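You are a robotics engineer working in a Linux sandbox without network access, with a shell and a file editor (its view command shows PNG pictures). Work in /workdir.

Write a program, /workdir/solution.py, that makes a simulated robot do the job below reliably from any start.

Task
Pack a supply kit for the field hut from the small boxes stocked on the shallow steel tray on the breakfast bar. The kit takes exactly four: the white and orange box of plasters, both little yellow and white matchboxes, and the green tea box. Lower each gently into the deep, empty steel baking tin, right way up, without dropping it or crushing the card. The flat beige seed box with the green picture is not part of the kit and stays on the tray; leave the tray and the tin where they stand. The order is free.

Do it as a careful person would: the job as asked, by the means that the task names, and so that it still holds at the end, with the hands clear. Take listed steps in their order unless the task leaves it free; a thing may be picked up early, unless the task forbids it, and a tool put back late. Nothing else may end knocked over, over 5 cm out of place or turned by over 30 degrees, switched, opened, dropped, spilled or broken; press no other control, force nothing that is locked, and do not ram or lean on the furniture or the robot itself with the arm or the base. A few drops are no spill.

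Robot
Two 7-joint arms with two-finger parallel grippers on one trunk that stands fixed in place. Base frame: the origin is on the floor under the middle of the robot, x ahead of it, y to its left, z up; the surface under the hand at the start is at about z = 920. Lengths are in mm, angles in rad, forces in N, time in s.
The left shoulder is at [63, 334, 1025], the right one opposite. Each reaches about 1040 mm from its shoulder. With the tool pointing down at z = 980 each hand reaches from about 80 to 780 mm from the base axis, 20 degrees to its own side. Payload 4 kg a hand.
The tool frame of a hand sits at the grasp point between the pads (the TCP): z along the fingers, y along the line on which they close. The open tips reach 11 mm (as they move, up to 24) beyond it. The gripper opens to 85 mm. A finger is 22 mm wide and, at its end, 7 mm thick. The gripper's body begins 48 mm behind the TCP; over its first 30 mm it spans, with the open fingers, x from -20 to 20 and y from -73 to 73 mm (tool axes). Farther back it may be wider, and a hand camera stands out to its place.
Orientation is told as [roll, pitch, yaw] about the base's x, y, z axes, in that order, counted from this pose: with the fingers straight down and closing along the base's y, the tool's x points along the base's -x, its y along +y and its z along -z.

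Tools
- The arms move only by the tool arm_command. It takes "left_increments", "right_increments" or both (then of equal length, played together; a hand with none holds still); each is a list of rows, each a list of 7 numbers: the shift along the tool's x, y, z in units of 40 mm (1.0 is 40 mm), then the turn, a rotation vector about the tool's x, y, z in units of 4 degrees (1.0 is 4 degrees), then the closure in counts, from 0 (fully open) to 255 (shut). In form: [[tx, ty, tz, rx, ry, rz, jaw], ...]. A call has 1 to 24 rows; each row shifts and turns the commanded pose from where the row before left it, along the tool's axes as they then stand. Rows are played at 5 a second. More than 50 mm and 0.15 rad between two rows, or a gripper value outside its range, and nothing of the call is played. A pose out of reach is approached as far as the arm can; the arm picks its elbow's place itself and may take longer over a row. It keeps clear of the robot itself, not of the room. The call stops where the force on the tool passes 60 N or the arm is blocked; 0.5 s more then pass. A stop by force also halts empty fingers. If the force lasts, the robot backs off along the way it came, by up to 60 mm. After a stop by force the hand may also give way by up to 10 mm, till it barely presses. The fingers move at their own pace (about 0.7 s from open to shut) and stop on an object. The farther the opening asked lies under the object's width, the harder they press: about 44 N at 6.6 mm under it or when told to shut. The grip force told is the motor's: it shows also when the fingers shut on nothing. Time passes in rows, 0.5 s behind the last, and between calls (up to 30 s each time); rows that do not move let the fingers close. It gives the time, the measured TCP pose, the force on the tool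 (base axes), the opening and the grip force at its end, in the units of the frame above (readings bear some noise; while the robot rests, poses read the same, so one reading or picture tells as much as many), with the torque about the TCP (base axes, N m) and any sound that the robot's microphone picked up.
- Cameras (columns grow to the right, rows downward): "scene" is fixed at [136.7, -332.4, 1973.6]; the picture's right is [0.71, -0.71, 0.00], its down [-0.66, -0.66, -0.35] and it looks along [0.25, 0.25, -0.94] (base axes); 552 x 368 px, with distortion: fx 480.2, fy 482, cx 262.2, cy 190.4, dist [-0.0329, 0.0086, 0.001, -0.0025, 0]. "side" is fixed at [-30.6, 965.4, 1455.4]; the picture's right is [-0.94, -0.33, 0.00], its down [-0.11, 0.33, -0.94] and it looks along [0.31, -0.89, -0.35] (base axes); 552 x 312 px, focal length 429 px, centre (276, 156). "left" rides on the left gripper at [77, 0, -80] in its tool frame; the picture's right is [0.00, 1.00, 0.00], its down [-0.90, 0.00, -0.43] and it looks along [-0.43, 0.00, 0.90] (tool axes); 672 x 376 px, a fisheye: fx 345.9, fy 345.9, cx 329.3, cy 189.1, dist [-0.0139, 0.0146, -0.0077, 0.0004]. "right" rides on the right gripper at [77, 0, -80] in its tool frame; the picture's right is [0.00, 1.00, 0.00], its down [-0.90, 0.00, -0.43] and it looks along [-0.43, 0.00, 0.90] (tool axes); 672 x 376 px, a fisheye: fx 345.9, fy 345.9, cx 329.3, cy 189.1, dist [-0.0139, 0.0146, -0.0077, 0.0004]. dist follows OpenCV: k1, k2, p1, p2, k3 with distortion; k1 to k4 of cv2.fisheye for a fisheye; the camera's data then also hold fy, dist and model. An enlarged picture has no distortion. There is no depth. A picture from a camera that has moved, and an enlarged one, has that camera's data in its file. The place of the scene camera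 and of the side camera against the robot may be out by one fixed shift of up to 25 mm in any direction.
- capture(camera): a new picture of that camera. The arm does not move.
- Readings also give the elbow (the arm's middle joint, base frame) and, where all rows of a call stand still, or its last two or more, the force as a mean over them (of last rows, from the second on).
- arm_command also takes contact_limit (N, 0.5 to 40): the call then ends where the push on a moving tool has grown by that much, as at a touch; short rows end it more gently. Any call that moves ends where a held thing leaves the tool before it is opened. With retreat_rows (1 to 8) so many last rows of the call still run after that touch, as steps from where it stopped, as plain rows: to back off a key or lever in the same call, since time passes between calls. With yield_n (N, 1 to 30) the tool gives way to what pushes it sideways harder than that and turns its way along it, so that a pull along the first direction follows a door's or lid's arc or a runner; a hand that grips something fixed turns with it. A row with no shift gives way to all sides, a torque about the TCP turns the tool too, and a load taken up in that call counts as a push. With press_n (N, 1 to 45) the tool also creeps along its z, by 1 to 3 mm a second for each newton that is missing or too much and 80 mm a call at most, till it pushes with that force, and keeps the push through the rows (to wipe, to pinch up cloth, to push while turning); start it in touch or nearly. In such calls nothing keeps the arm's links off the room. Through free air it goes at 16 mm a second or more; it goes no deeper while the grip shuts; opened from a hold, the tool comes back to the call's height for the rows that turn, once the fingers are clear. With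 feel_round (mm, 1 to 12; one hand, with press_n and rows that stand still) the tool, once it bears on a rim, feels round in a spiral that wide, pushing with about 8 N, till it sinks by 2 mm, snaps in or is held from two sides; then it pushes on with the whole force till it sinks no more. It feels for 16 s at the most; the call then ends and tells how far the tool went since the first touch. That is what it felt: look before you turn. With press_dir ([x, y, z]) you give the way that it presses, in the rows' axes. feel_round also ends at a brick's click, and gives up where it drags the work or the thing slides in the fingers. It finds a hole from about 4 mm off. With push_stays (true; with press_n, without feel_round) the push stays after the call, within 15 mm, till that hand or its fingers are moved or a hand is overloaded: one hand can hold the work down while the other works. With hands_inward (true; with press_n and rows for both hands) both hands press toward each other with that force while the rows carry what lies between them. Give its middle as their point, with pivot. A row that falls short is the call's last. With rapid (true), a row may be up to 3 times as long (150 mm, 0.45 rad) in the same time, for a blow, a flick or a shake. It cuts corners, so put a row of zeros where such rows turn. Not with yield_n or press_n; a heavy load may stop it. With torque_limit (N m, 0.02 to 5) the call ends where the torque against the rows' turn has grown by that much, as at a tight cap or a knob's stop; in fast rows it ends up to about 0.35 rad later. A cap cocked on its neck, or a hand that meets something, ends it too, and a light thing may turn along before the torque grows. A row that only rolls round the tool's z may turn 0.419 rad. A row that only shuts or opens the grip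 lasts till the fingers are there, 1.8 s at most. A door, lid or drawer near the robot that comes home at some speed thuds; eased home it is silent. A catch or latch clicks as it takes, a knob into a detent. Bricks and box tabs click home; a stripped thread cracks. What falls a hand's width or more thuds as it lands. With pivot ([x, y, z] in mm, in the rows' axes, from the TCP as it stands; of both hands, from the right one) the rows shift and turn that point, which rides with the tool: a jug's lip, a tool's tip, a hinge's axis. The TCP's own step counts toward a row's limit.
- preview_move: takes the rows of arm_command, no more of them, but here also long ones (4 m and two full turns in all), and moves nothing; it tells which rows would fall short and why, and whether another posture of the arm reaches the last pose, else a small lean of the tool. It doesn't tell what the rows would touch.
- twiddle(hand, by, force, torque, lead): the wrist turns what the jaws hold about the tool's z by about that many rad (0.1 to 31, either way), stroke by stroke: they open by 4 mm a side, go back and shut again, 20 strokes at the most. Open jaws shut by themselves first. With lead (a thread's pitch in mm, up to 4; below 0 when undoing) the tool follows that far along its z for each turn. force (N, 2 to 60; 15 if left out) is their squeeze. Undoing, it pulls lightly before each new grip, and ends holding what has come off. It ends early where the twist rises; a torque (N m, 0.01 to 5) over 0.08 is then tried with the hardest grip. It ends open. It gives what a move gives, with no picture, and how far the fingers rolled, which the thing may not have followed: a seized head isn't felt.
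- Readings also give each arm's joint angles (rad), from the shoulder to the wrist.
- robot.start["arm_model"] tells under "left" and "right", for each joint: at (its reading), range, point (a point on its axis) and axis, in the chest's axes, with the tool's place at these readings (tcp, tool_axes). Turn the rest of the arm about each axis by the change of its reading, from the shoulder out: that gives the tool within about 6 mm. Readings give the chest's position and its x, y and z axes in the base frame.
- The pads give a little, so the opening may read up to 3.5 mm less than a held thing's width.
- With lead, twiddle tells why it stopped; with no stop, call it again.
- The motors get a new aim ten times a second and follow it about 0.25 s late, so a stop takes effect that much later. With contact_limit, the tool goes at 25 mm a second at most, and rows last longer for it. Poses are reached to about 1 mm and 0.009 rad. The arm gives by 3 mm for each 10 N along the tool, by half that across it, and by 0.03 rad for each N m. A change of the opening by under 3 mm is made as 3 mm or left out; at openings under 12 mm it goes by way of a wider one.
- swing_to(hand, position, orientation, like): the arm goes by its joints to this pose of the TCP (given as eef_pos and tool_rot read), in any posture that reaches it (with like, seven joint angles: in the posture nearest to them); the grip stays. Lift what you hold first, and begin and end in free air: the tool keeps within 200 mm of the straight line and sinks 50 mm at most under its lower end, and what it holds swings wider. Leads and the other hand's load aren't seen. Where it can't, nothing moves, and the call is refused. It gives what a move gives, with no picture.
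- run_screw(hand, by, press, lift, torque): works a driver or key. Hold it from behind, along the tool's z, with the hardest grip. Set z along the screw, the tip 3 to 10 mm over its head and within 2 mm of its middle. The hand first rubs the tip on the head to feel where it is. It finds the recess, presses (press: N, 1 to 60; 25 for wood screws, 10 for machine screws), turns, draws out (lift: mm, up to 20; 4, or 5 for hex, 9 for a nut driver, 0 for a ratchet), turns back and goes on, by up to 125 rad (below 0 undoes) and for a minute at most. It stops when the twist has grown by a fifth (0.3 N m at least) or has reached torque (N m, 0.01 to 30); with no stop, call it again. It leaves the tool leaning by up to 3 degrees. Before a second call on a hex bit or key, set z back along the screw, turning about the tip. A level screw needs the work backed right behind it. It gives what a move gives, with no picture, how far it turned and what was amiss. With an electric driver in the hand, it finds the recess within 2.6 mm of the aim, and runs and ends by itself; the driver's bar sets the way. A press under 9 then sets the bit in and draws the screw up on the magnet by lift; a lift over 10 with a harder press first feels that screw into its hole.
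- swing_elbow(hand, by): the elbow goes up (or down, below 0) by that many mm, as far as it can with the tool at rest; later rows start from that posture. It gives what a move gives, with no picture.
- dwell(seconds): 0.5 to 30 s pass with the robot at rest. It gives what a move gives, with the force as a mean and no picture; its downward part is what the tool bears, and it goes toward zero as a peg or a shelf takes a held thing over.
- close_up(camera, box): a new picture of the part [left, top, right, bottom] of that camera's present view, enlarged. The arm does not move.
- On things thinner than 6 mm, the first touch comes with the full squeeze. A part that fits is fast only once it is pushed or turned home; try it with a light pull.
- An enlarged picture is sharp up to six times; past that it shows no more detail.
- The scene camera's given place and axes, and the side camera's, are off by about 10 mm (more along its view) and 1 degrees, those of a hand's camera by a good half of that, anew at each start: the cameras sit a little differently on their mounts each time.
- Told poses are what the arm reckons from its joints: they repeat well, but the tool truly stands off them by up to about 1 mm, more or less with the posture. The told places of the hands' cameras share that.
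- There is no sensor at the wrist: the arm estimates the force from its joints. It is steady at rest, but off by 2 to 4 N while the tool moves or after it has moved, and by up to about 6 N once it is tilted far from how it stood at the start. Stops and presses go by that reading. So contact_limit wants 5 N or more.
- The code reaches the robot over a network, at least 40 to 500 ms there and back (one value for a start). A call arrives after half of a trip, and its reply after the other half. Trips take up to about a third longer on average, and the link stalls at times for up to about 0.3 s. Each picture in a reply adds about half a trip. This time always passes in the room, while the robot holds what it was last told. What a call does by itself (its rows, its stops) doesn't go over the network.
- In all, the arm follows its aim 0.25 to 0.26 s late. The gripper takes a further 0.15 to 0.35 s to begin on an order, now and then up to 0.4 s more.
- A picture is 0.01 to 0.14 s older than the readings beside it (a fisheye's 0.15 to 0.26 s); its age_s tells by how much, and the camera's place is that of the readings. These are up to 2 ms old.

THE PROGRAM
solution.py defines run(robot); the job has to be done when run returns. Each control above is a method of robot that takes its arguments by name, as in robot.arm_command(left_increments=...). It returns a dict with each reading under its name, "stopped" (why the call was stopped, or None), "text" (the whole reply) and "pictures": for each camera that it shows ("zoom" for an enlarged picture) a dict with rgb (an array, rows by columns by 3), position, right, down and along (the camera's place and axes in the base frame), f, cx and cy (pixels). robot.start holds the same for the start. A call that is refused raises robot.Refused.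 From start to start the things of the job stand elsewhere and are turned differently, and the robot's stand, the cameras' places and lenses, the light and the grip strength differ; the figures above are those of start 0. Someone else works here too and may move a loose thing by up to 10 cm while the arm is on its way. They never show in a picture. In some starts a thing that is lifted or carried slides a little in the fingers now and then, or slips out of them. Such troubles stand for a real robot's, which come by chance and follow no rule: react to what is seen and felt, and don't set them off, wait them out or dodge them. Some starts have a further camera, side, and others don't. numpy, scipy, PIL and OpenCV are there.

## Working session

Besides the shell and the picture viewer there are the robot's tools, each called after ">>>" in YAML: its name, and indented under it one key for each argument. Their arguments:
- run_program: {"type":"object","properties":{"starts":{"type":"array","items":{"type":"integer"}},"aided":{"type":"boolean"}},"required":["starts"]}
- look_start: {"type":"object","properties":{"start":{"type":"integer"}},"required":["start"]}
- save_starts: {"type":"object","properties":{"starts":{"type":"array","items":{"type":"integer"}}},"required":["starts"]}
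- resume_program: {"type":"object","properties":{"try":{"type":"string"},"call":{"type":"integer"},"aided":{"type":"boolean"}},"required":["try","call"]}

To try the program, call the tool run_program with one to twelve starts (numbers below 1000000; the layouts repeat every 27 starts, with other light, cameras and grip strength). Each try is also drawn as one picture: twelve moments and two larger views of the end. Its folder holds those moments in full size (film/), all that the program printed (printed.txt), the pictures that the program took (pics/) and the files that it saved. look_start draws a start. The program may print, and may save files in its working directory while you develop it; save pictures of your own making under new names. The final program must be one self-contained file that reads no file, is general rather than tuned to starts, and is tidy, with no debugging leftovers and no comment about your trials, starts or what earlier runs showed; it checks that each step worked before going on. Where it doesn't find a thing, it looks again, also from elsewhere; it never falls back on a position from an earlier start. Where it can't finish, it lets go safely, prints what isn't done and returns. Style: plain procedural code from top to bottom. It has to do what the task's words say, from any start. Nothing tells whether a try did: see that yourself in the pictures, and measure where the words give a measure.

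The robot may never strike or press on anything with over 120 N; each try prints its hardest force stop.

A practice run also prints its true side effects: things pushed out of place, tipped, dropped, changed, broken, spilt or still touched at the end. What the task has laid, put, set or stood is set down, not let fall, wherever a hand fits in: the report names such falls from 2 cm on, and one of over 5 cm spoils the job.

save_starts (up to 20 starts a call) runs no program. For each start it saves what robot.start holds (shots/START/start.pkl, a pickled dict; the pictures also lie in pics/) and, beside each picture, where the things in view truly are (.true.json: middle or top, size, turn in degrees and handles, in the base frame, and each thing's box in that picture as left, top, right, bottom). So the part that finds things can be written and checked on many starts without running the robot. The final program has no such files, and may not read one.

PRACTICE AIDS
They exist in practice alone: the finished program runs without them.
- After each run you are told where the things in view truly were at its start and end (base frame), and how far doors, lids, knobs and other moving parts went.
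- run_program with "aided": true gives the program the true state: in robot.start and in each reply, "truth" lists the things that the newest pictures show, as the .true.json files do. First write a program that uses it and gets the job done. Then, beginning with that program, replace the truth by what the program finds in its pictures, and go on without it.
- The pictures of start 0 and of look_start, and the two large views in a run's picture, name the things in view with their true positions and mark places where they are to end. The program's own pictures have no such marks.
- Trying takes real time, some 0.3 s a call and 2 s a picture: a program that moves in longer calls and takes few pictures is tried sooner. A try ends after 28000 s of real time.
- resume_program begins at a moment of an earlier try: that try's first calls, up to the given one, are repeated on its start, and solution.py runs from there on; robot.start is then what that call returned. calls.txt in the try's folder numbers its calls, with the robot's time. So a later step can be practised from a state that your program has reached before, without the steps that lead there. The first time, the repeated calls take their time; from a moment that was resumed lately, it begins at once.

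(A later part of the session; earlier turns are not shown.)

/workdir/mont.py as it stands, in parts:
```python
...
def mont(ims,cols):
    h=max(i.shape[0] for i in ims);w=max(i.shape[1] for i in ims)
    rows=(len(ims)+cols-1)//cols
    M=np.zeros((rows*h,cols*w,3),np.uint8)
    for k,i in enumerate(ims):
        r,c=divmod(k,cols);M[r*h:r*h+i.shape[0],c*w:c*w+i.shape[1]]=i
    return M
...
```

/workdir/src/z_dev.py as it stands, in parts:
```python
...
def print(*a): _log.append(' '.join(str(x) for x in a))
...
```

```bash
cd /workdir; for d in runs/007_*; do echo "== $d"; grep -E "moved|LOST|no route|no plan|MOVED|down True|set False|Error" $d/log.txt | cut -c1-150; grep "^set" $d/log.txt | tr -d '[]' | awk '{printf "%s ", $5}'; echo; done
```

```text
== runs/007_start27
0.68 0.68 16.71 0.91 
== runs/007_start30
0.98 0.68 15.97 1.15 
== runs/007_start31
-0.14 -0.02 0.69 -0.51 
== runs/007_start34
1.06 0.68 0.69 0.29 
== runs/007_start35
0.68 0.58 16.11 0.18 
== runs/007_start38
set False [ 0.68 -0.22 -0.38 -0.    0.01]
1.36 0.37 4.31 0.69 -0.38 
== runs/007_start40
-0.12 1.18 16.71 0.38 
== runs/007_start41
0.38 0.08 0.11 0.09 
== runs/007_start44
0.18 0.38 17.17 -0.85 
== runs/007_start48
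moved at hover
moved at far
0.28 0.38 0.07 0.89 
== runs/007_start49
0.66 0.22 0.35 0.35 
== runs/007_start52
moved at hover
0.58 0.67 15.99 0.95 
```

```bash
cd /workdir && ls && wc -l src/* && cat src/a_head.py src/b_geom.py
```

```text
dev1.py
dev2.py
mont.py
mounts.pkl
o1.txt
o2.txt
pics
runs
shots
solution.py
src
start0
summ.py
tplan.py
truthlib.py
v
   38 src/a_head.py
  195 src/b_geom.py
  129 src/d_plan.py
   80 src/e_move.py
   66 src/x_aided.py
   46 src/z_dev.py
  554 total
"""Pack the plasters, the tea and both matchboxes from the tray into the baking tin.

Lengths are in mm, angles in rad, forces in N, places in the base frame.
A tool pose is [x, y, z, yaw, lean]: yaw is the heading of the hand camera's side of
the tool, and lean tips the fingers toward that side, so the jaws always close level.
A thing is a dict: kind, x, y, yaw, foot (the height it rests on) and rest (the quarter
turns that take it from right way up to the way it lies).
"""
import cv2
import numpy as np
from scipy.optimize import least_squares
from scipy.spatial.transform import Rotation

BAR_Z = 920.0
PAN_FLOOR_Z = BAR_Z + 4.0
PAN_CORNER = 25.0
PAN_WALL = 12.0
SIZES = {"plasters": (72, 26, 105), "tea": (120, 60, 70), "matches": (53, 36, 16),
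         "seed": (50, 75, 12), "tray": (340, 240, 20), "tin": (320, 220, 50)}
PANS = ("tray", "tin")
KIT = ("matches", "matches", "tea", "plasters")

SIDE = {"left": 1.0, "right": -1.0}
UPPER_ARM, FOREARM, WRIST_TO_TCP = 421.0, 314.0, 310.0
FULL_OPENING = 85.2
WIDEST_GRIP = 74.0
SQUEEZE = 4.0
RELEASE = 12.0
TRAVEL_GAP = 22.0
SET_DOWN_GAP = 28.0
LEANS = np.radians([-15, 0, 15, 25, 35, 45, 55, 65, 75])
RELAY_COST = 4.5
CAMERA_AT = np.array([77.0, 0.0, -80.0])
CAMERA_SIGHT = np.array([-0.3, 0.0, 0.954])
CLUTTER_Z = BAR_Z + 130.0
UP = np.array([0.0, 0.0, 1.0, 0.0, 0.0])


# ---------------------------------------------------------------- geometry

def wrap(angle):
    return (angle + np.pi) % (2 * np.pi) - np.pi


def turn_z(yaw):
    """Rotation matrices about the vertical, for one angle or an array of them."""
    c, s, zero = np.cos(yaw), np.sin(yaw), np.zeros(np.shape(yaw))
    rows = [[c, -s, zero], [s, c, zero], [zero, zero, zero + 1]]
    return np.moveaxis(np.array(rows), (0, 1), (-2, -1))


def tool_axes(pose):
    """The tool's x, y and z as the columns of a matrix, for one pose or many."""
    cy, sy = np.cos(pose[..., 3]), np.sin(pose[..., 3])
    cl, sl = np.cos(pose[..., 4]), np.sin(pose[..., 4])
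    rows = [[cl * cy, sy, sl * cy], [cl * sy, -cy, sl * sy], [sl, 0 * cy, -cl]]
    return np.moveaxis(np.array(rows), (0, 1), (-2, -1))


def from_tool(pose, points):
    """Base-frame places of points that ride with the tool."""
    return points @ np.swapaxes(tool_axes(pose), -1, -2) + pose[..., None, :3]


def make_thing(kind, x, y, yaw, foot, rest=None):
    return {"kind": kind, "x": x, "y": y, "yaw": yaw, "foot": foot,
            "rest": np.eye(3) if rest is None else rest}


def extent(thing):
    """Length, width and height of a thing as it lies."""
    return np.abs(thing["rest"]) @ SIZES[thing["kind"]]


def middle(thing):
    return np.array([thing["x"], thing["y"], thing["foot"] + extent(thing)[2] / 2])


def turns_to_go(thing):
    """How many quarter turns in the jaws it takes to stand a box right way up."""
    up = thing["rest"][:, 2]
    if abs(up[2]) > 0.5:
        return 0 if up[2] > 0 else 2
    return 1 if extent(thing)[int(abs(up[0]) > 0.5)] < WIDEST_GRIP else 2


def carried(box, start, end):
    """A box as it lies after a tool that holds it has gone from start to end."""
    turn = tool_axes(end) @ tool_axes(start).T
    rest = np.round(turn_z(-end[3]) @ turn @ turn_z(box["yaw"]) @ box["rest"])
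    x, y, z = end[:3] + turn @ (middle(box) - start[:3])
    return make_thing(box["kind"], x, y, end[3], z - np.abs(rest[2]) @ SIZES[box["kind"]] / 2, rest)


def apart(a, b):
    return np.hypot(a["x"] - b["x"], a["y"] - b["y"])


def outline_distance(thing, points):
    """Level distance of points from a thing's outline, negative inside it."""
    radius = PAN_CORNER if thing["kind"] in PANS else 0.0
    half = extent(thing) / 2 - radius
    dx, dy = points[..., 0] - thing["x"], points[..., 1] - thing["y"]
    c, s = np.cos(thing["yaw"]), np.sin(thing["yaw"])
    u, v = np.abs(c * dx + s * dy) - half[0], np.abs(c * dy - s * dx) - half[1]
    return np.hypot(np.maximum(u, 0), np.maximum(v, 0)) + np.minimum(np.maximum(u, v), 0) - radius


def clearance(points, things):
    """Least gap between each set of points and the boxes and pan walls among things."""
    least = np.full(points.shape[:-2], 1000.0)
    for thing in things:
        level = outline_distance(thing, points)
        if thing["kind"] in PANS:
            level = np.abs(level + PAN_WALL / 2) - PAN_WALL / 2
        above = points[..., 2] - thing["foot"] - extent(thing)[2]
        gap = np.where((level > 0) & (above > 0), np.hypot(level, above), np.maximum(level, above))
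        least = np.minimum(least, gap.min(axis=-1))
    return least


def inside(pan, thing):
    return outline_distance(pan, middle(thing)) < 0


def lattice(xs, ys, zs):
    return np.stack(np.meshgrid(xs, ys, zs, indexing="ij"), axis=-1).reshape(-1, 3)


def spread(low, high, step):
    return np.linspace(low, high, int(np.ceil((high - low) / step)) + 1)


def box_points(thing):
    """Base-frame points all over the surface of a box."""
    half = extent(thing) / 2
    points = lattice(spread(-half[0], half[0], 20), spread(-half[1], half[1], 20),
                     spread(-half[2], half[2], 35))
    points = points[(np.abs(points) > half - 0.1).sum(axis=1) >= 2]
    return points @ turn_z(thing["yaw"]).T + middle(thing)


def tip_reach(opening):
    """How far the fingertips stand beyond the TCP; their linkage swings them out as they close."""
    return np.sqrt(57.15 ** 2 - (opening / 2 - 5) ** 2) - 32.5


def gripper_points(opening):
    """Tool-frame points over the fingers, the gripper's body, its cameras and the wrist."""
    tip, pad = tip_reach(opening), opening / 2
    parts = []
    for half, thick, z in ((11, 8, tip), (11, 12, tip - 15), (11, 17, tip - 30), (14, 31, tip - 43)):
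        ys = spread(pad, pad + thick, 16)
        parts.append(lattice([-half, half], np.r_[-ys, ys], [z]))
    for half_x, half_y, z in ((20, min(73, pad + 45), -48), (20, 73, -63), (30, 73, -80),
                              (38, 45, -95), (40, 40, -120), (46, 40, -145), (48, 40, -175),
                              (48, 40, -210), (48, 40, -250), (55, 60, -310)):
        parts.append(lattice([-half_x, half_x], spread(-half_y, half_y, 22), [z]))
    parts.append(lattice([0], spread(-pad - 30, pad + 30, 22), [-48]))
    parts.append(lattice([55, 78, 100], [-22, 0, 22], [-70, -105]))
    parts.append(lattice([75, 100], [-48, -16, 16, 48], [-145]))
    return np.concatenate(parts)


def shoulder(hand):
    return np.array([60.0, 330.0 * SIDE[hand], 1025.0])


def heading(hand, pose):
    """Direction from the shoulder to the tool, seen from above."""
    return np.arctan2(pose[..., 1] - shoulder(hand)[1], pose[..., 0] - shoulder(hand)[0])


def in_reach(hand, pose, leeway=0):
    """Whether the arm takes these poses with its elbow up and its joints off their stops."""
    axes = tool_axes(pose)
    arm = pose[..., :3] - WRIST_TO_TCP * axes[..., 2] - shoulder(hand)
    length = np.linalg.norm(arm, axis=-1)
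    cosine = (FOREARM ** 2 + length ** 2 - UPPER_ARM ** 2) / (2 * FOREARM * length)
    slope = np.arcsin(arm[..., 2] / length) - np.arccos(np.clip(cosine, -1, 1))
    out = np.arctan2(arm[..., 1], arm[..., 0])
    forearm = np.stack([np.cos(slope) * np.cos(out), np.cos(slope) * np.sin(out), np.sin(slope)], -1)
    along = np.einsum("...i,...ij->...j", forearm, axes)
    bend = np.degrees(np.arccos(np.clip(along[..., 2], -1, 1)))
    roll = np.degrees(np.arctan2(along[..., 1], along[..., 0]))
    return ((length > 310 - 2 * leeway) & (length < 722 + leeway / 2) & (arm[..., 0] > 130 - 3 * leeway)
            & (np.hypot(arm[..., 0], arm[..., 1]) > 200 - 4 * leeway)
            & (bend > 20 - leeway) & (bend < 110 + leeway / 2) & (np.abs(roll) < 148 + leeway))


def drawn_in(hand, poses):
    """The poses, each drawn level toward the shoulder as far as it takes to be in reach."""
    inward = shoulder(hand) - poses[:, :3] + WRIST_TO_TCP * tool_axes(poses)[..., 2]
    inward = np.c_[inward[:, :2] / np.hypot(inward[:, :1], inward[:, 1:2]), np.zeros((len(poses), 3))]
    options = poses + np.arange(0, 200, 2)[:, None, None] * inward
    return options[in_reach(hand, options, 10).argmax(axis=0), np.arange(len(poses))]


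def between(hand, start, end, shares):
    """Poses along the way from start to end; the wrist never turns through its dead zone."""
    start, end = start.copy(), end.copy()
    for pose in (start, end):
        pose[3] = heading(hand, pose) + wrap(pose[3] - heading(hand, pose))
    return start + np.outer(shares, end - start)


def at_height(pose, z):
    return pose + (z - pose[2]) * UP


def route(hand, start, end, points, things):
    """Waypoints up, across and down that keep the tool's points clear of things, or None."""
    for z in min(start[2], end[2]) + np.arange(0, 260, 10):
        waypoints = [start, at_height(start, max(z, start[2])), at_height(end, max(z, end[2])), end]
        legs = np.array([drawn_in(hand, between(hand, a, b, np.linspace(0, 1, 24)))
                         for a, b in zip(waypoints, waypoints[1:])])
        placed = from_tool(legs, points)
        gaps = np.minimum(clearance(placed, things), placed[..., 2].min(axis=-1) - PAN_FLOOR_Z)
        if gaps[1].min() > TRAVEL_GAP and gaps[0].min() > min(gaps[0, 0] - 1, 4) \
                and gaps[2].min() > min(gaps[2, -1] - 1, 4):
            return list(legs[:, -1]) if in_reach(hand, legs[:, 1:], 14).all() else None
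    return None


def look_pose(hand, spot, distance, twist=0.0):
    """A pose from which the hand camera sees spot from that far, as nearly from above as reach allows."""
    options = lattice(np.radians(np.arange(-120, 121, 20)), np.radians(np.arange(0, 76, 5)), [0])
    poses = np.c_[np.zeros((len(options), 3)), heading(hand, spot) + options[:, 0], options[:, 1]]
    poses[:, :3] = spot - tool_axes(poses) @ (CAMERA_AT + distance * CAMERA_SIGHT)
    cost = np.abs(options[:, 1] - 0.3) + 0.2 * np.abs(options[:, 0] - twist) + 100 * ~in_reach(hand, poses)
    return poses[np.argmin(cost)] if cost.min() < 100 else None
```

```bash
cd /workdir && cat src/d_plan.py src/e_move.py
```

```text
# ---------------------------------------------------------------- planning

def shortfall(gap, wanted):
    """Cost of a gap that is tighter than wanted."""
    return 2.0 * np.clip(1 - gap / wanted, 0, None) ** 2


def posture_cost(hand, poses):
    return 0.3 * (wrap(poses[..., 3] - heading(hand, poses)) / 2) ** 4


def exposure(points, pans):
    """Cost of low gripper parts beyond the pans and the strip between them, where clutter may stand."""
    tray, tin = pans["tray"], pans["tin"]
    start, run = middle(tray)[:2], middle(tin)[:2] - middle(tray)[:2]
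    share = np.clip((points[..., :2] - start) @ run / (run @ run), 0, 1)
    strip = np.linalg.norm(points[..., :2] - start - share[..., None] * run, axis=-1) - 120
    beyond = np.minimum(np.minimum(outline_distance(tray, points), outline_distance(tin, points)), strip)
    return np.clip(np.minimum(beyond, CLUTTER_Z - points[..., 2]), 0, None).max(axis=-1) / 15


def grasp_poses(box, quarter, lean, shift, skew):
    """Tool poses with the pads on the upper part of a box, shift of its length off the middle."""
    size = extent(box)
    length, width, depth = size[quarter % 2], size[1 - quarter % 2], min(17.0, size[2] / 2)
    yaw = box["yaw"] + quarter * np.pi / 2
    places = middle(box) + [0, 0, size[2] / 2 - depth] + np.multiply.outer(shift * length, turn_z(yaw)[:, 0])
    poses = np.c_[places, yaw + skew, lean]
    poses[:, :3] -= (tip_reach(width) - depth) * tool_axes(poses)[..., 2]
    tips = from_tool(poses, lattice([-11, 11], [0], [tip_reach(width - SQUEEZE)]))
    poses[:, 2] += np.clip(box["foot"] + 2.5 - tips[..., 2].min(axis=-1), 0, None)
    return poses


def grasps(box, others, pans):
    """All ways of taking a box that are in reach and touch nothing else, cheapest first."""
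    lean, shift, skew = lattice(LEANS, [0, -0.15, 0.15, -0.3, 0.3], [0, -0.17, 0.17]).T
    found = []
    for quarter in range(4):
        width = extent(box)[1 - quarter % 2]
        if width > WIDEST_GRIP:
            continue
        poses = grasp_poses(box, quarter, lean, shift, skew)
        for opening in {min(width + slack, FULL_OPENING) for slack in (24, 12)}:
            wide, narrow = from_tool(poses, gripper_points(opening)), from_tool(poses, gripper_points(width + 10))
            points = np.concatenate([wide, narrow], axis=1)
            gap = clearance(points, others + list(pans.values()))
            free = (gap > 2) & (clearance(wide, [box]) > 4) & (points[..., 2].min(axis=-1) > box["foot"] + 2)
            cost = ((lean / 0.8) ** 2 + 0.5 * (lean < 0) + (shift / 0.25) ** 2 + 3 * (skew != 0) + width / 80
                    + shortfall(gap, 12) + shortfall(opening - width, 24) + exposure(points, pans))
            for hand in SIDE:
                for k in np.flatnonzero(free & in_reach(hand, poses) & in_reach(hand, poses + 40 * UP, 14)):
                    found.append({"box": dict(box, yaw=box["yaw"] + skew[k]), "hand": hand, "pose": poses[k],
                                  "width": width, "opening": opening, "cost": cost[k] + posture_cost(hand, poses[k])})
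    return sorted(found, key=lambda grasp: grasp["cost"])


def held_points(grasp):
    """Tool-frame points of a box in the jaws."""
    return (box_points(grasp["box"]) - grasp["pose"][:3]) @ tool_axes(grasp["pose"])


def carry_route(grasp, start, end, things):
    return route(grasp["hand"], start, end + SET_DOWN_GAP * UP,
                 np.r_[gripper_points(grasp["width"]), held_points(grasp)], things)


def best_place(grasp, lean, target, others, pans):
    """The best tool pose that stands a held box in the pan named target, and its cost; or None."""
    hand, pan, held = grasp["hand"], pans[target], held_points(grasp)
    half = extent(pan) / 2 - 30
    spots = lattice(spread(-half[0], half[0], 12), spread(-half[1], half[1], 12), np.radians(np.arange(0, 360, 15)))
    spots[:, :2] = spots[:, :2] @ turn_z(pan["yaw"])[:2, :2].T + middle(pan)[:2]
    poses = np.c_[spots[:, :2], np.zeros(len(spots)), spots[:, 2] + pan["yaw"], np.full(len(spots), lean)]
    poses[:, :3] -= tool_axes(poses) @ held.mean(axis=0)
    poses[:, 2] += PAN_FLOOR_Z - from_tool(poses[0], held)[:, 2].min()
    gripper = gripper_points(min(grasp["width"] + RELEASE, FULL_OPENING))
    if from_tool(poses[0], gripper)[:, 2].min() < PAN_FLOOR_Z + 1.5:
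        return None
    # The tin is filled from its far side, which keeps the way in free; on the tray, nearer is better.
    homeward = np.linalg.norm(spots[:, :2] - middle(pans["tin"])[:2] * [0, 1], axis=1)
    outward = (spots[:, :2] - middle(pan)[:2]) @ [0.8, -0.6]
    cost = (0.5 - outward / 300 if target == "tin" else (homeward - homeward.min()) / 100)
    cost += 0.3 * np.abs(np.sin(2 * spots[:, 2])) + posture_cost(hand, poses)
    keep = in_reach(hand, poses) & in_reach(hand, poses + 50 * UP, 10)
    things = others + list(pans.values())
    for points in (held, gripper):
        poses, cost = poses[keep], cost[keep]
        placed = from_tool(poses, points)
        gap = clearance(placed, things)
        cost, keep = cost + shortfall(gap, 22) + exposure(placed, pans), gap > 7
    poses, cost = poses[keep], cost[keep]
    for k in np.argsort(cost)[:4]:
        if carry_route(grasp, grasp["pose"], poses[k], things):
            return poses[k], cost[k]
    return None


def plan_move(box, others, pans, target):
    """The cheapest grasp and place that bring a box into a pan, a quarter turn nearer upright if it isn't."""
    best, tries = None, 0
    for grasp in grasps(box, others, pans):
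        if tries == 40 or best and grasp["cost"] > best["cost"] - 0.5:
            break
        for lean in grasp["pose"][4] + np.array([0, np.pi / 2, -np.pi / 2]):
            to_go = turns_to_go(carried(grasp["box"], grasp["pose"], np.r_[grasp["pose"][:4], lean]))
            if to_go != max(turns_to_go(box) - 1, 0) or not LEANS[0] - 0.01 < lean < LEANS[-1] + 0.01:
                continue
            tries += 1
            found = best_place(grasp, lean, target, others, pans)
            if found and (best is None or grasp["cost"] + found[1] < best["cost"]):
                best = dict(grasp, target=target, place=found[0], cost=grasp["cost"] + found[1])
            break
    return best


def plan_box(box, others, pans):
    """The next move for a box: into the tin, or first to a handier place on the tray."""
    direct = plan_move(box, others, pans, "tin") if turns_to_go(box) < 2 else None
    if direct and direct["cost"] < RELAY_COST:
        return direct
    relay = plan_move(box, others, pans, "tray")
    if relay and turns_to_go(box) == 0:
        onward = plan_move(carried(relay["box"], relay["pose"], relay["place"]), others, pans, "tin")
        if onward is None or direct and onward["cost"] > direct["cost"] - 2:
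            return direct
    return relay or direct


# ---------------------------------------------------------------- moving

def reading(job, hand, name):
    return job["reply"][f"{hand}_{name}"]


def measured_axes(job, hand):
    return Rotation.from_euler("xyz", reading(job, hand, "tool_rot")).as_matrix() @ np.diag([-1.0, 1.0, -1.0])


def measured_pose(job, hand):
    axes = measured_axes(job, hand)
    return np.array([*reading(job, hand, "eef_pos"), np.arctan2(axes[0, 1], -axes[1, 1]),
                     np.arctan2(axes[2, 0], -axes[2, 2])])


def jaw_counts(job, hand):
    return float(np.clip(3 * (FULL_OPENING - job["opening"][hand]), 0, 255))


def rows_through(job, hand, poses):
    """arm_command rows from where the tool stands through these poses."""
    place, axes = np.array(reading(job, hand, "eef_pos")), measured_axes(job, hand)
    rows = []
    for pose in poses:
        turn = Rotation.from_matrix(axes.T @ tool_axes(pose)).as_rotvec(degrees=True)
        rows.append([*((pose[:3] - place) @ axes / 40).tolist(), *(turn / 4).tolist(), jaw_counts(job, hand)])
        place, axes = pose[:3], tool_axes(pose)
    return rows


def play(job, hand, rows, **options):
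    """Play rows; tells why they were stopped, or None."""
    for first in range(0, len(rows), 24):
        job["reply"] = job["robot"].arm_command(**{f"{hand}_increments": rows[first:first + 24]}, **options)
        if job["reply"]["stopped"]:
            return job["reply"]["stopped"]
    return None


def travel(job, hand, waypoints, step=45.0):
    """Go through waypoints, easing in and out of each leg; tells whether the tool got there."""
    for waypoint in waypoints:
        start = measured_pose(job, hand)
        change = np.diff(between(hand, start, waypoint, [0, 1]), axis=0)[0]
        length = max(np.linalg.norm(change[:3]), 320 * np.linalg.norm(change[3:]))
        if length < 2:
            continue
        speeds = np.minimum(1.0, 1.8 * np.sin(np.linspace(0, np.pi, int(1.25 * length / step) + 5)[1:-1]))
        poses = drawn_in(hand, between(hand, start, waypoint, np.r_[np.cumsum(speeds) / speeds.sum(), 1]))
        if play(job, hand, rows_through(job, hand, poses)):
            return False
        if np.linalg.norm(measured_pose(job, hand)[:3] - poses[-1, :3]) > 12:
            return False
    return True


def feel_down(job, hand, target, step):
    """Lower the tool to target in steps; tells whether a touch ended the way."""
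    start = measured_pose(job, hand)
    count = max(1, int(np.ceil(np.linalg.norm(target[:3] - start[:3]) / step)))
    poses = between(hand, start, target, np.arange(1, count + 1) / count)
    return play(job, hand, rows_through(job, hand, poses), contact_limit=5.0) is not None


def set_jaws(job, hand, opening):
    job["opening"][hand] = min(opening, FULL_OPENING)
    play(job, hand, [[0.0] * 6 + [jaw_counts(job, hand)]])


def park_pose(hand):
    return np.array([260.0, 620.0 * SIDE[hand], 1200.0, 0.0, 0.0])


def unwind(job, hand):
    """Swing an empty hand to its parking place, with the elbow up and the wrist in mid range."""
    job["reply"] = job["robot"].swing_to(hand=hand, position=park_pose(hand)[:3].tolist(),
                                         orientation=[0.0, 0.0, np.pi], like=[-0.96, 0.1, 0.0, 1.3, 0.0, 1.75, 0.96])
```

```bash
cd /workdir && cat src/x_aided.py src/z_dev.py truthlib.py tplan.py mont.py dev1.py dev2.py
```

```text
NAMES={'box of plasters':'plasters','mountain tea box':'tea','matches box':'matches','okra seed box':'seed','coffee tray':'tray','baking tin':'tin'}
def conv(tl):
    return [dict(make_thing(NAMES[t['name']],t['centre'][0],t['centre'][1],np.radians(t['yaw']),t['foot_top_z'][0]),tilt=t['tilt']) for t in tl if t['name'] in NAMES and 'yaw' in t]
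def see(job,cam):
    r=job['robot'].capture(camera=cam)
    new=conv(r['truth'])
    for k in set(t['kind'] for t in new):
        n=[t for t in new if t['kind']==k];o=[t for t in job['things'] if t['kind']==k]
        if k=='matches' and len(n)==1 and len(o)==2:
            n.append(max(o,key=lambda t:apart(t,n[0])))
        job['things']=[t for t in job['things'] if t['kind']!=k]+n
def kind(job,k): return [t for t in job['things'] if t['kind']==k]
def go(job,hand,end):
    w=route(hand,measured_pose(job,hand),end,gripper_points(FULL_OPENING),job['things'])
    if w is None: print('no route',measured_pose(job,hand),end);w=[end]
    return travel(job,hand,w)
def back(p):
    far=p.copy();far[:3]-=90*tool_axes(p)[:,2];return far
def job_run(robot):
    job=dict(robot=robot,reply=robot.start,opening=dict(left=85.2,right=85.2),things=conv(robot.start['truth']))
    unwind(job,'left');unwind(job,'right');see(job,'scene')
    if not kind(job,'tray'):
        p=kind(job,'plasters')[0];job['things'].append(make_thing('tray',p['x']-50,p['y']-100,-np.pi/2,920))
    for k in ('tin','tray'):
        go(job,'right',look_pose('right',middle(kind(job,k)[0]),340));see(job,'right')
    last='right'
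    for it in range(12):
        pans={k:kind(job,k)[0] for k in PANS};tin=pans['tin']
        boxes=[t for t in job['things'] if t['kind'] not in PANS]
        todo=sorted([b for b in boxes if b['kind']!='seed' and not inside(tin,b)],key=lambda b:(KIT.index(b['kind']),b['y']))
        todo=[b for b in todo if b['tilt']<10]
        if not todo: break
        b=todo[0];others=[x for x in boxes if x is not b]
        p=plan_box(b,others,pans)
        if p is None: print('no plan');break
        hand=p['hand'];print('PLAN',b['kind'],hand,p['pose'],p['place'],p['width'],p['opening'],round(p['cost'],1))
        if last!=hand: go(job,last,park_pose(last))
        last=hand
        job['opening'][hand]=FULL_OPENING
        hov=at_height(p['pose'],b['foot']+extent(b)[2]+45);far=back(hov)
        go(job,hand,far);see(job,hand)
        if min(apart(b,t) for t in kind(job,b['kind']))>3: print('moved at far');continue
        job['opening'][hand]=p['opening']
        travel(job,hand,[hov]);see(job,hand)
        if min(apart(b,t) for t in kind(job,b['kind']))>3: print('moved at hover');continue
        touched=feel_down(job,hand,p['pose'],5);see(job,hand)
        print('down',touched,measured_pose(job,hand)-p['pose'])
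        if min(apart(b,t) for t in kind(job,b['kind']))>3: print('moved at grasp');travel(job,hand,[hov]);continue
        set_jaws(job,hand,p['width']-SQUEEZE)
        w=carry_route(p,p['pose'],p['place'],others+list(pans.values()))
        ok=travel(job,hand,w[:1],25)
        ok=ok and travel(job,hand,w[1:2],35);see(job,hand);see(job,'scene')
        if ok and apart(tin,kind(job,'tin')[0])>3: print('TIN MOVED');break
        ok=ok and travel(job,hand,w[2:],20)
        if ok:
            touched=feel_down(job,hand,p['place']-8*UP,2)
            print('set',touched,measured_pose(job,hand)-p['place'])
        else: print('LOST')
        set_jaws(job,hand,p['width']+12)
        here=measured_pose(job,hand);hov=at_height(here,max(here[2],PAN_FLOOR_Z+extent(b)[2]+45))
        travel(job,hand,[hov]);job['opening'][hand]=FULL_OPENING;travel(job,hand,[back(hov)]);see(job,hand)
        if not ok: go(job,hand,park_pose(hand));see(job,'scene')
    if last=='left': go(job,last,park_pose(last))
    job['opening']['right']=FULL_OPENING
    go(job,'right',look_pose('right',middle(kind(job,'tin')[0]),340));see(job,'right')
    go(job,'right',park_pose('right'));see(job,'scene')


import pickle, time, traceback
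import builtins
np.set_printoptions(suppress=True, precision=2, linewidth=160)
_log = []
def print(*a): _log.append(' '.join(str(x) for x in a))
_main = job_run if 'job_run' in globals() else run
class _Spy:
    def __init__(s, robot):
        s.r = robot; s.start = robot.start; s.n = 0; s.seen = {}; s.last = robot.start; s.views = []; s.t0 = time.time()
        s.note(robot.start)
    def note(s, r):
        groups = {}
        for t in r.get('truth', []) or []:
            if 'yaw' in t and 'van' not in t['name']: groups.setdefault(t['name'], []).append(t)
        for name, ts in groups.items():
            old = s.seen.setdefault(name, [])
            for t in ts:
                key = (tuple(t['centre']), t['yaw'], t['tilt'])
                if old and key not in old: print('      T', name[:8], t['centre'], t['yaw'], t['tilt'])
            s.seen[name] = (old + [(tuple(t['centre']), t['yaw'], t['tilt']) for t in ts])[-(4 if 'match' in name else 1):]
    def __getattr__(s, name):
        def call(**k):
            r = getattr(s.r, name)(**k); s.n += 1
            if name in ('capture', 'close_up'):
                print(f'   #{s.n} {name} {k}')
                s.views.append(dict(n=s.n, cam=k['camera'], pic=list(r['pictures'].values())[0], truth=r.get('truth'),
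                                    reply={a: b for a, b in s.last.items() if a.startswith(('left_', 'right_'))}))
            elif name != 'preview_move':
                s.last = r
                h = k.get('hand') or [a for a in k if a.endswith('increments')][0].split('_')[0]
                extra = {a: b for a, b in r.items() if not a.startswith(('left_', 'right_', 'chest', 'text', 'truth', 'pictures', 'clock', 'stopped', 'left joints', 'right joints'))}
                print(f"   #{s.n} {r['clock']} {h[0]} n={len(k.get(h + '_increments', []))} {r[h + '_eef_pos']} F{r[h + '_contact_force']} w{r[h + '_gripper_width']} g{r[h + '_grasp_force']} {(r['stopped'] or '')[:110]} {extra or ''}")
            s.note(r)
            return r
        return call
def run(robot):
    spy = _Spy(robot)
    try:
        _main(spy)
    except Exception:
        print(traceback.format_exc()); builtins.print(traceback.format_exc()[-600:])
    print('real time %.0f' % (time.time() - spy.t0))
    open('log.txt', 'w').write('\n'.join(_log) + '\n')
    pickle.dump(spy.views, open('views.pkl', 'wb'))
import json,glob,pickle,numpy as np
NAMES={'box of plasters':'plasters','mountain tea box':'tea','matches box':'matches','okra seed box':'seed','coffee tray':'tray','baking tin':'tin'}
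def conv(tl):
    out=[]
    for t in tl:
        if t['name'] in NAMES and 'yaw' in t:
            out.append(dict(kind=NAMES[t['name']],x=t['centre'][0],y=t['centre'][1],yaw=np.radians(t['yaw']),foot=t['foot_top_z'][0],rest=np.eye(3),tilt=t['tilt']))
    return out
def layout(s):
    th={}
    for f in glob.glob(f'/workdir/shots/{s}/pics/*.true.json'):
        for t in json.load(open(f))['things']: th[(t['name'],tuple(t['centre']))]=t
    o=conv(th.values())
    if not any(t['kind']=='tray' for t in o):
        p=[t for t in o if t['kind']=='plasters'][0]
        o.append(dict(kind='tray',x=p['x']-50,y=p['y']-100,yaw=-np.pi/2,foot=920.,rest=np.eye(3)))
    return o
def start(s): return pickle.load(open(f'/workdir/shots/{s}/start.pkl','rb'))
import time,sys
exec(''.join(open('src/'+f).read() for f in ['a_head.py','b_geom.py','d_plan.py']))
from truthlib import *
order=sys.argv[1].split(',');tot=[];T0=time.time();rel=0
for s in range(27):
    o=layout(s);pans={t['kind']:t for t in o if t['kind'] in PANS}
    boxes=[t for t in o if t['kind'] not in PANS];line=f'{s:2d} ';t0=time.time();cs=[]
    for b in sorted([b for b in boxes if b['kind']!='seed'],key=lambda b:(order.index(b['kind'][0]),b['y'])):
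        for _ in range(3):
            p=plan_box(b,[x for x in boxes if x is not b],pans)
            if p is None: line+=f"| {b['kind'][:3]} NONE ";cs.append(20);break
            line+=f"|{b['kind'][0]} {p['hand'][0]}{np.degrees(p['pose'][4]):.0f} w{p['width']:.0f} {p['cost']:.1f}{'>' if p['target']=='tray' else ''}"
            b.update(carried(p['box'],p['pose'],p['place']));cs.append(p['cost'])
            if p['target']=='tin':break
            rel+=1
    tot.append(sum(cs))
    if len(sys.argv)>2 or max(cs)>3.5: print(line,'%.1fs'%(time.time()-t0))
print(order,np.mean(tot),rel,time.time()-T0)
import sys,pickle,numpy as np,cv2
def mont(ims,cols):
    h=max(i.shape[0] for i in ims);w=max(i.shape[1] for i in ims)
    rows=(len(ims)+cols-1)//cols
    M=np.zeros((rows*h,cols*w,3),np.uint8)
    for k,i in enumerate(ims):
        r,c=divmod(k,cols);M[r*h:r*h+i.shape[0],c*w:c*w+i.shape[1]]=i
    return M
if __name__=='__main__':
    cam=sys.argv[1];ss=[int(x) for x in sys.argv[3:]]
    ims=[]
    for s in ss:
        st=pickle.load(open(f'shots/{s}/start.pkl','rb'))
        im=st['pictures'][cam]['rgb'][:,:,::-1].copy()
        cv2.putText(im,str(s),(5,25),0,0.9,(0,0,255),2);ims.append(im)
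    cv2.imwrite(sys.argv[2],mont(ims,3))
exec(''.join(open('src/'+f).read() for f in ['a_head.py','b_geom.py']))
from truthlib import *
import glob
from scipy.ndimage import map_coordinates
np.set_printoptions(suppress=True,precision=2,linewidth=170)
def mkview(pic,reply=None,hand=None,mount=np.zeros(6)):
    v=dict(pic);A=np.array([pic['right'],pic['down'],pic['along']]).T;P=np.array(pic['position'])
    if hand in('left','right'):
        T=Rotation.from_euler('xyz',reply[hand+'_tool_rot']).as_matrix()@np.diag([-1.,1,-1])
        P=P+T@mount[:3];A=Rotation.from_rotvec(T@mount[3:]).as_matrix()@A
    v['axes']=A;v['at']=P;return v
def project(v,pts):
    q=(pts-v['at'])@v['axes'];r=np.hypot(q[...,0],q[...,1])+1e-9
    if v.get('model')=='fisheye':
        t=np.arctan2(r,q[...,2]);k=v['dist'];s=t*(1+k[0]*t**2+k[1]*t**4+k[2]*t**6+k[3]*t**8)/r
        x,y=q[...,0]*s,q[...,1]*s
    else:
        x,y=q[...,0]/q[...,2],q[...,1]/q[...,2]
        if 'dist' in v:
            k=v['dist'];r2=x*x+y*y;s=1+k[0]*r2+k[1]*r2**2+k[4]*r2**3
            x,y=x*s+2*k[2]*x*y+k[3]*(r2+2*x*x),y*s+k[2]*(r2+2*y*y)+2*k[3]*x*y
    return np.stack([x*v['f']+v['cx'],y*v.get('fy',v['f'])+v['cy']],-1)
def top_edges(t):
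    h=extent(t)/2;P=[];D=[]
    for ax in (0,1):
        for sg in(-1,1):
            for s in np.linspace(-.8,.8,7):
                p=np.array([0,0,h[2]]);p[ax]=s*h[ax];p[1-ax]=sg*h[1-ax];d=np.eye(3)[ax];n=sg*np.eye(3)[1-ax]
                P.append(p);D.append(np.r_[d,n])
    R=turn_z(t['yaw']);D=np.array(D)
    return np.array(P)@R.T+middle(t),D[:,:3]@R.T,D[:,3:]@R.T
def sample(img,uv):
    sh=uv.shape[:-1];m=uv.reshape(-1,1,2).astype(np.float32)
    return cv2.remap(img,m,None,cv2.INTER_LINEAR,borderMode=cv2.BORDER_REPLICATE).reshape(*sh,-1)
def find_edges(v,img,P,D,rad):
    uv=project(v,P);t=project(v,P+D)-uv;t/=np.linalg.norm(t,axis=1)[:,None];n=t[:,::-1]*[1,-1]
    off=np.arange(-rad-1,rad+1.01,.5)
    pr=sum(sample(img,uv[:,None]+off[None,:,None]*n[:,None]+a*t[:,None]) for a in(-2,-1,0,1,2))/5
    g=np.linalg.norm(pr[:,4:]-pr[:,:-4],axis=-1);k=np.clip(g.argmax(1),1,g.shape[1]-2);i=np.arange(len(k))
    a,b,c=g[i,k-1],g[i,k],g[i,k+1];o=off[2:-2][k]+.5*np.clip(.5*(a-c)/(a-2*b+c-1e-6),-1,1)
    ok=(uv[:,0]>8)&(uv[:,0]<img.shape[1]-8)&(uv[:,1]>8)&(uv[:,1]<img.shape[0]-8)&(b>15)
    return uv+o[:,None]*n,n,ok
def true_mount(views,hand):
    vs=[x for x in views if x['cam']==hand and x['reply'][hand+'_grasp_force']<2]
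    m=np.zeros(6)
    for rad in (14,10,6,3,2):
        data=[]
        for x in vs:
            v=mkview(x['pic'],x['reply'],hand,m);img=x['pic']['rgb'].astype(np.float32)
            for t in conv(x['truth']):
                if t['kind'] in('tea','matches','seed') and t['y']>-40 and t['foot']<925 and abs(abs(t['yaw'])-np.pi/2)<.01:
                    P,D,N=top_edges(t);sil=((v['at']-P)*N).sum(1)<0
                    if np.linalg.norm(P[0]-v['at'])<200 and rad>8: continue
                    if t['kind']=='tea' or rad>4: P,D=P[sil],D[sil]
                    if not len(P): continue
                    q,n,ok=find_edges(v,img,P,D,rad);ok&=(q[:,1]<235)|(abs(q[:,0]-330)<50)
                    if ok.any(): data.append((x,P[ok],q[ok],n[ok]))
        if not data: return None,0,0
        f=lambda m:np.concatenate([((project(mkview(x['pic'],x['reply'],hand,m),P)-q)*n).sum(1) for x,P,q,n in data]+[m[:3]/20,m[3:]/.05])
        m=least_squares(f,m,loss='cauchy',f_scale=rad/3,x_scale=[1,1,1,.003,.003,.003]).x
    r=f(m);return m,np.median(abs(r)),len(r)
if __name__=='__main__':
    M={}
    for d in sorted(glob.glob('runs/00[56]_*')):
        views=pickle.load(open(d+'/views.pkl','rb'))
        for hand in('left','right'):
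            m,e,n=true_mount(views,hand)
            if n>150: print(d,hand,m[:3],np.degrees(m[3:]),round(e,2),n);M[d,hand]=m
    pickle.dump(M,open('mounts.pkl','wb'))
from dev1 import *
from mont import mont
M=pickle.load(open('mounts.pkl','rb'));ims=[]
for d in ['runs/006_start12','runs/006_start20','runs/006_start9']:
    views=pickle.load(open(d+'/views.pkl','rb'))
    x=[x for x in views if x['cam']=='right'][0];r=x['reply']
    v=mkview(x['pic'],r,'right',M[d,'right'])
    T=Rotation.from_euler('xyz',r['right_tool_rot']).as_matrix()@np.diag([-1.,1,-1]);p=np.array(r['right_eef_pos'])
    im=x['pic']['rgb'][:,:,::-1];Z=4
    im=cv2.resize((255*(im/255.)**.6).astype(np.uint8),None,fx=Z,fy=Z,interpolation=cv2.INTER_CUBIC)
    for sg in(-1,1):
        for X in(-11,11):
            for Y in(42.6,49.6):
                for z in(11,1,-9,-26.5):
                    uv=project(v,p+T@np.array([X,sg*Y,z]));cv2.circle(im,tuple(((uv+.5)*Z-.5).round().astype(int).tolist()),3,(0,0,255) if X>0 else(0,255,0),-1)
    ims+= [im[235*Z:,90*Z:250*Z],im[235*Z:,420*Z:580*Z]]
cv2.imwrite('v/a.png',mont(ims[:4],2))
```

```bash
cd /workdir && python3 - <<'E'
s=open('src/b_geom.py').read()
s=s.replace("points = points[(np.abs(points) > half - 0.1).sum(axis=1) >= 2]","points = points[((np.abs(points) > half - 0.1).sum(axis=1) >= 2) | (points[:, 2] < 0.1 - half[2])]")
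s=s.replace('"""Base-frame points all over the surface of a box."""','"""Base-frame points along the edges of a box and over its underside."""')
open('src/b_geom.py','w').write(s)
E
export OMP_NUM_THREADS=1; (python3 tplan.py m,t,p > o1.txt &  python3 tplan.py t,m,p > o2.txt; wait); cat o1.txt o2.txt; grep -n -B6 -A3 "moved at" runs/007_start48/log.txt runs/007_start52/log.txt | cut -c1-200; ls runs
```

```text
11 |m r15 w53 1.0|m r35 w36 1.7|t r55 w60 5.0>|t r25 w60 2.2|p l35 w72 2.8 2.6s
['m', 't', 'p'] 5.912456287032889 2 52.664735555648804
11 |t r55 w60 5.8>|t l45 w60 3.0|m r15 w53 1.5|m l15 w53 4.3|p r55 w72 3.4 3.5s
['t', 'm', 'p'] 5.999045883838183 1 43.49482440948486
runs/007_start48/log.txt-36-   #27 51.5 r n=4 [592.0, 71.7, 1072.1] F[-1.5, -1.5, -0.1] w85.1 g0.0  
runs/007_start48/log.txt-37-   #28 capture {'camera': 'right'}
runs/007_start48/log.txt-38-   #29 53.4 r n=6 [592.0, 95.2, 985.2] F[-0.5, -1.1, 0.0] w60.5 g0.0  
runs/007_start48/log.txt-39-      T matches  [590.0, 42.0, 932.0] -91.0 0
runs/007_start48/log.txt-40-   #30 capture {'camera': 'right'}
runs/007_start48/log.txt-41-      T matches  [589.0, 34.0, 932.0] -91.0 0
runs/007_start48/log.txt:42:moved at hover
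runs/007_start48/log.txt-43-PLAN matches right [585.78  34.06 949.84  -0.02   0.26] [ 529.12 -320.45  949.84   -0.03    0.26] 53.0 77.0 1.2
runs/007_start48/log.txt-44-   #31 55.5 r n=5 [591.9, 94.6, 1025.1] F[-0.7, -1.3, -0.6] w85.1 g0.1  
runs/007_start48/log.txt-45-      T matches  [589.0, 25.0, 932.0] -91.0 0
runs/007_start48/log.txt-46-   #32 59.7 r n=18 [562.7, 35.1, 1072.0] F[-0.6, -0.5, 0.5] w85.1 g0.1  
runs/007_start48/log.txt-47-   #33 capture {'camera': 'right'}
runs/007_start48/log.txt:48:moved at far
runs/007_start48/log.txt-49-PLAN matches right [589.    25.   947.72  -0.02   0.  ] [ 509.5  -319.76  947.72   -0.03    0.  ] 53.0 77.0 1.1
runs/007_start48/log.txt-50-   #34 62.0 r n=6 [583.0, 20.8, 1074.7] F[-0.1, -1.1, 0.3] w85.1 g0.0  
runs/007_start48/log.txt-51-   #35 63.4 r n=4 [584.6, 22.2, 1075.5] F[0.2, -0.4, -0.2] w85.1 g0.0  
--
runs/007_start52/log.txt-12-   #11 39.5 l n=17 [512.4, 234.2, 1071.6] F[0.3, 0.2, 1.5] w85.2 g0.0  
runs/007_start52/log.txt-13-   #12 41.3 l n=4 [515.1, 236.6, 1071.7] F[0.1, -0.2, 0.7] w85.2 g0.0  
runs/007_start52/log.txt-14-   #13 capture {'camera': 'left'}
runs/007_start52/log.txt-15-   #14 43.8 l n=6 [539.5, 235.7, 984.7] F[0.6, -0.1, -0.2] w77.2 g0.1  
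runs/007_start52/log.txt-16-      T matches  [567.0, 269.0, 932.0] -85.0 0
runs/007_start52/log.txt-17-   #15 capture {'camera': 'left'}
runs/007_start52/log.txt:18:moved at hover
runs/007_start52/log.txt-19-PLAN matches left [567.34 265.09 952.12   1.66   0.26] [ 658.69 -124.7   952.12   -0.56    0.26] 36.0 60.0 1.3
runs/007_start52/log.txt-20-   #16 48.8 l n=18 [569.8, 242.0, 1072.5] F[1.0, -0.8, -0.9] w85.2 g0.0  
runs/007_start52/log.txt-21-   #17 capture {'camera': 'left'}
003_start0
004_start0
004_start1
004_start11
005_start0
005_start1
006_start11
006_start12
006_start16
006_start2
006_start20
006_start22
006_start3
006_start6
006_start7
006_start9
007_start27
007_start30
007_start31
007_start34
007_start35
007_start38
007_start40
007_start41
007_start44
007_start48
007_start49
007_start52
```

```bash
cd /workdir && python3 - <<'E'
import pickle,cv2
from mont import mont
V=pickle.load(open('runs/007_start48/views.pkl','rb'))
ims=[]
for x in V[:12]:
    im=x['pic']['rgb'][:,:,::-1].copy();cv2.putText(im,f"{x['n']} {x['cam']}",(5,25),0,0.8,(0,0,255),2);ims.append(im)
cv2.imwrite('v/a.png',mont(ims,3));print(len(V), V[1]['pic'].keys())
E
```

```text
32 dict_keys(['position', 'right', 'down', 'along', 'f', 'cx', 'cy', 'fy', 'dist', 'model', 'age_s', 'rgb'])
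```

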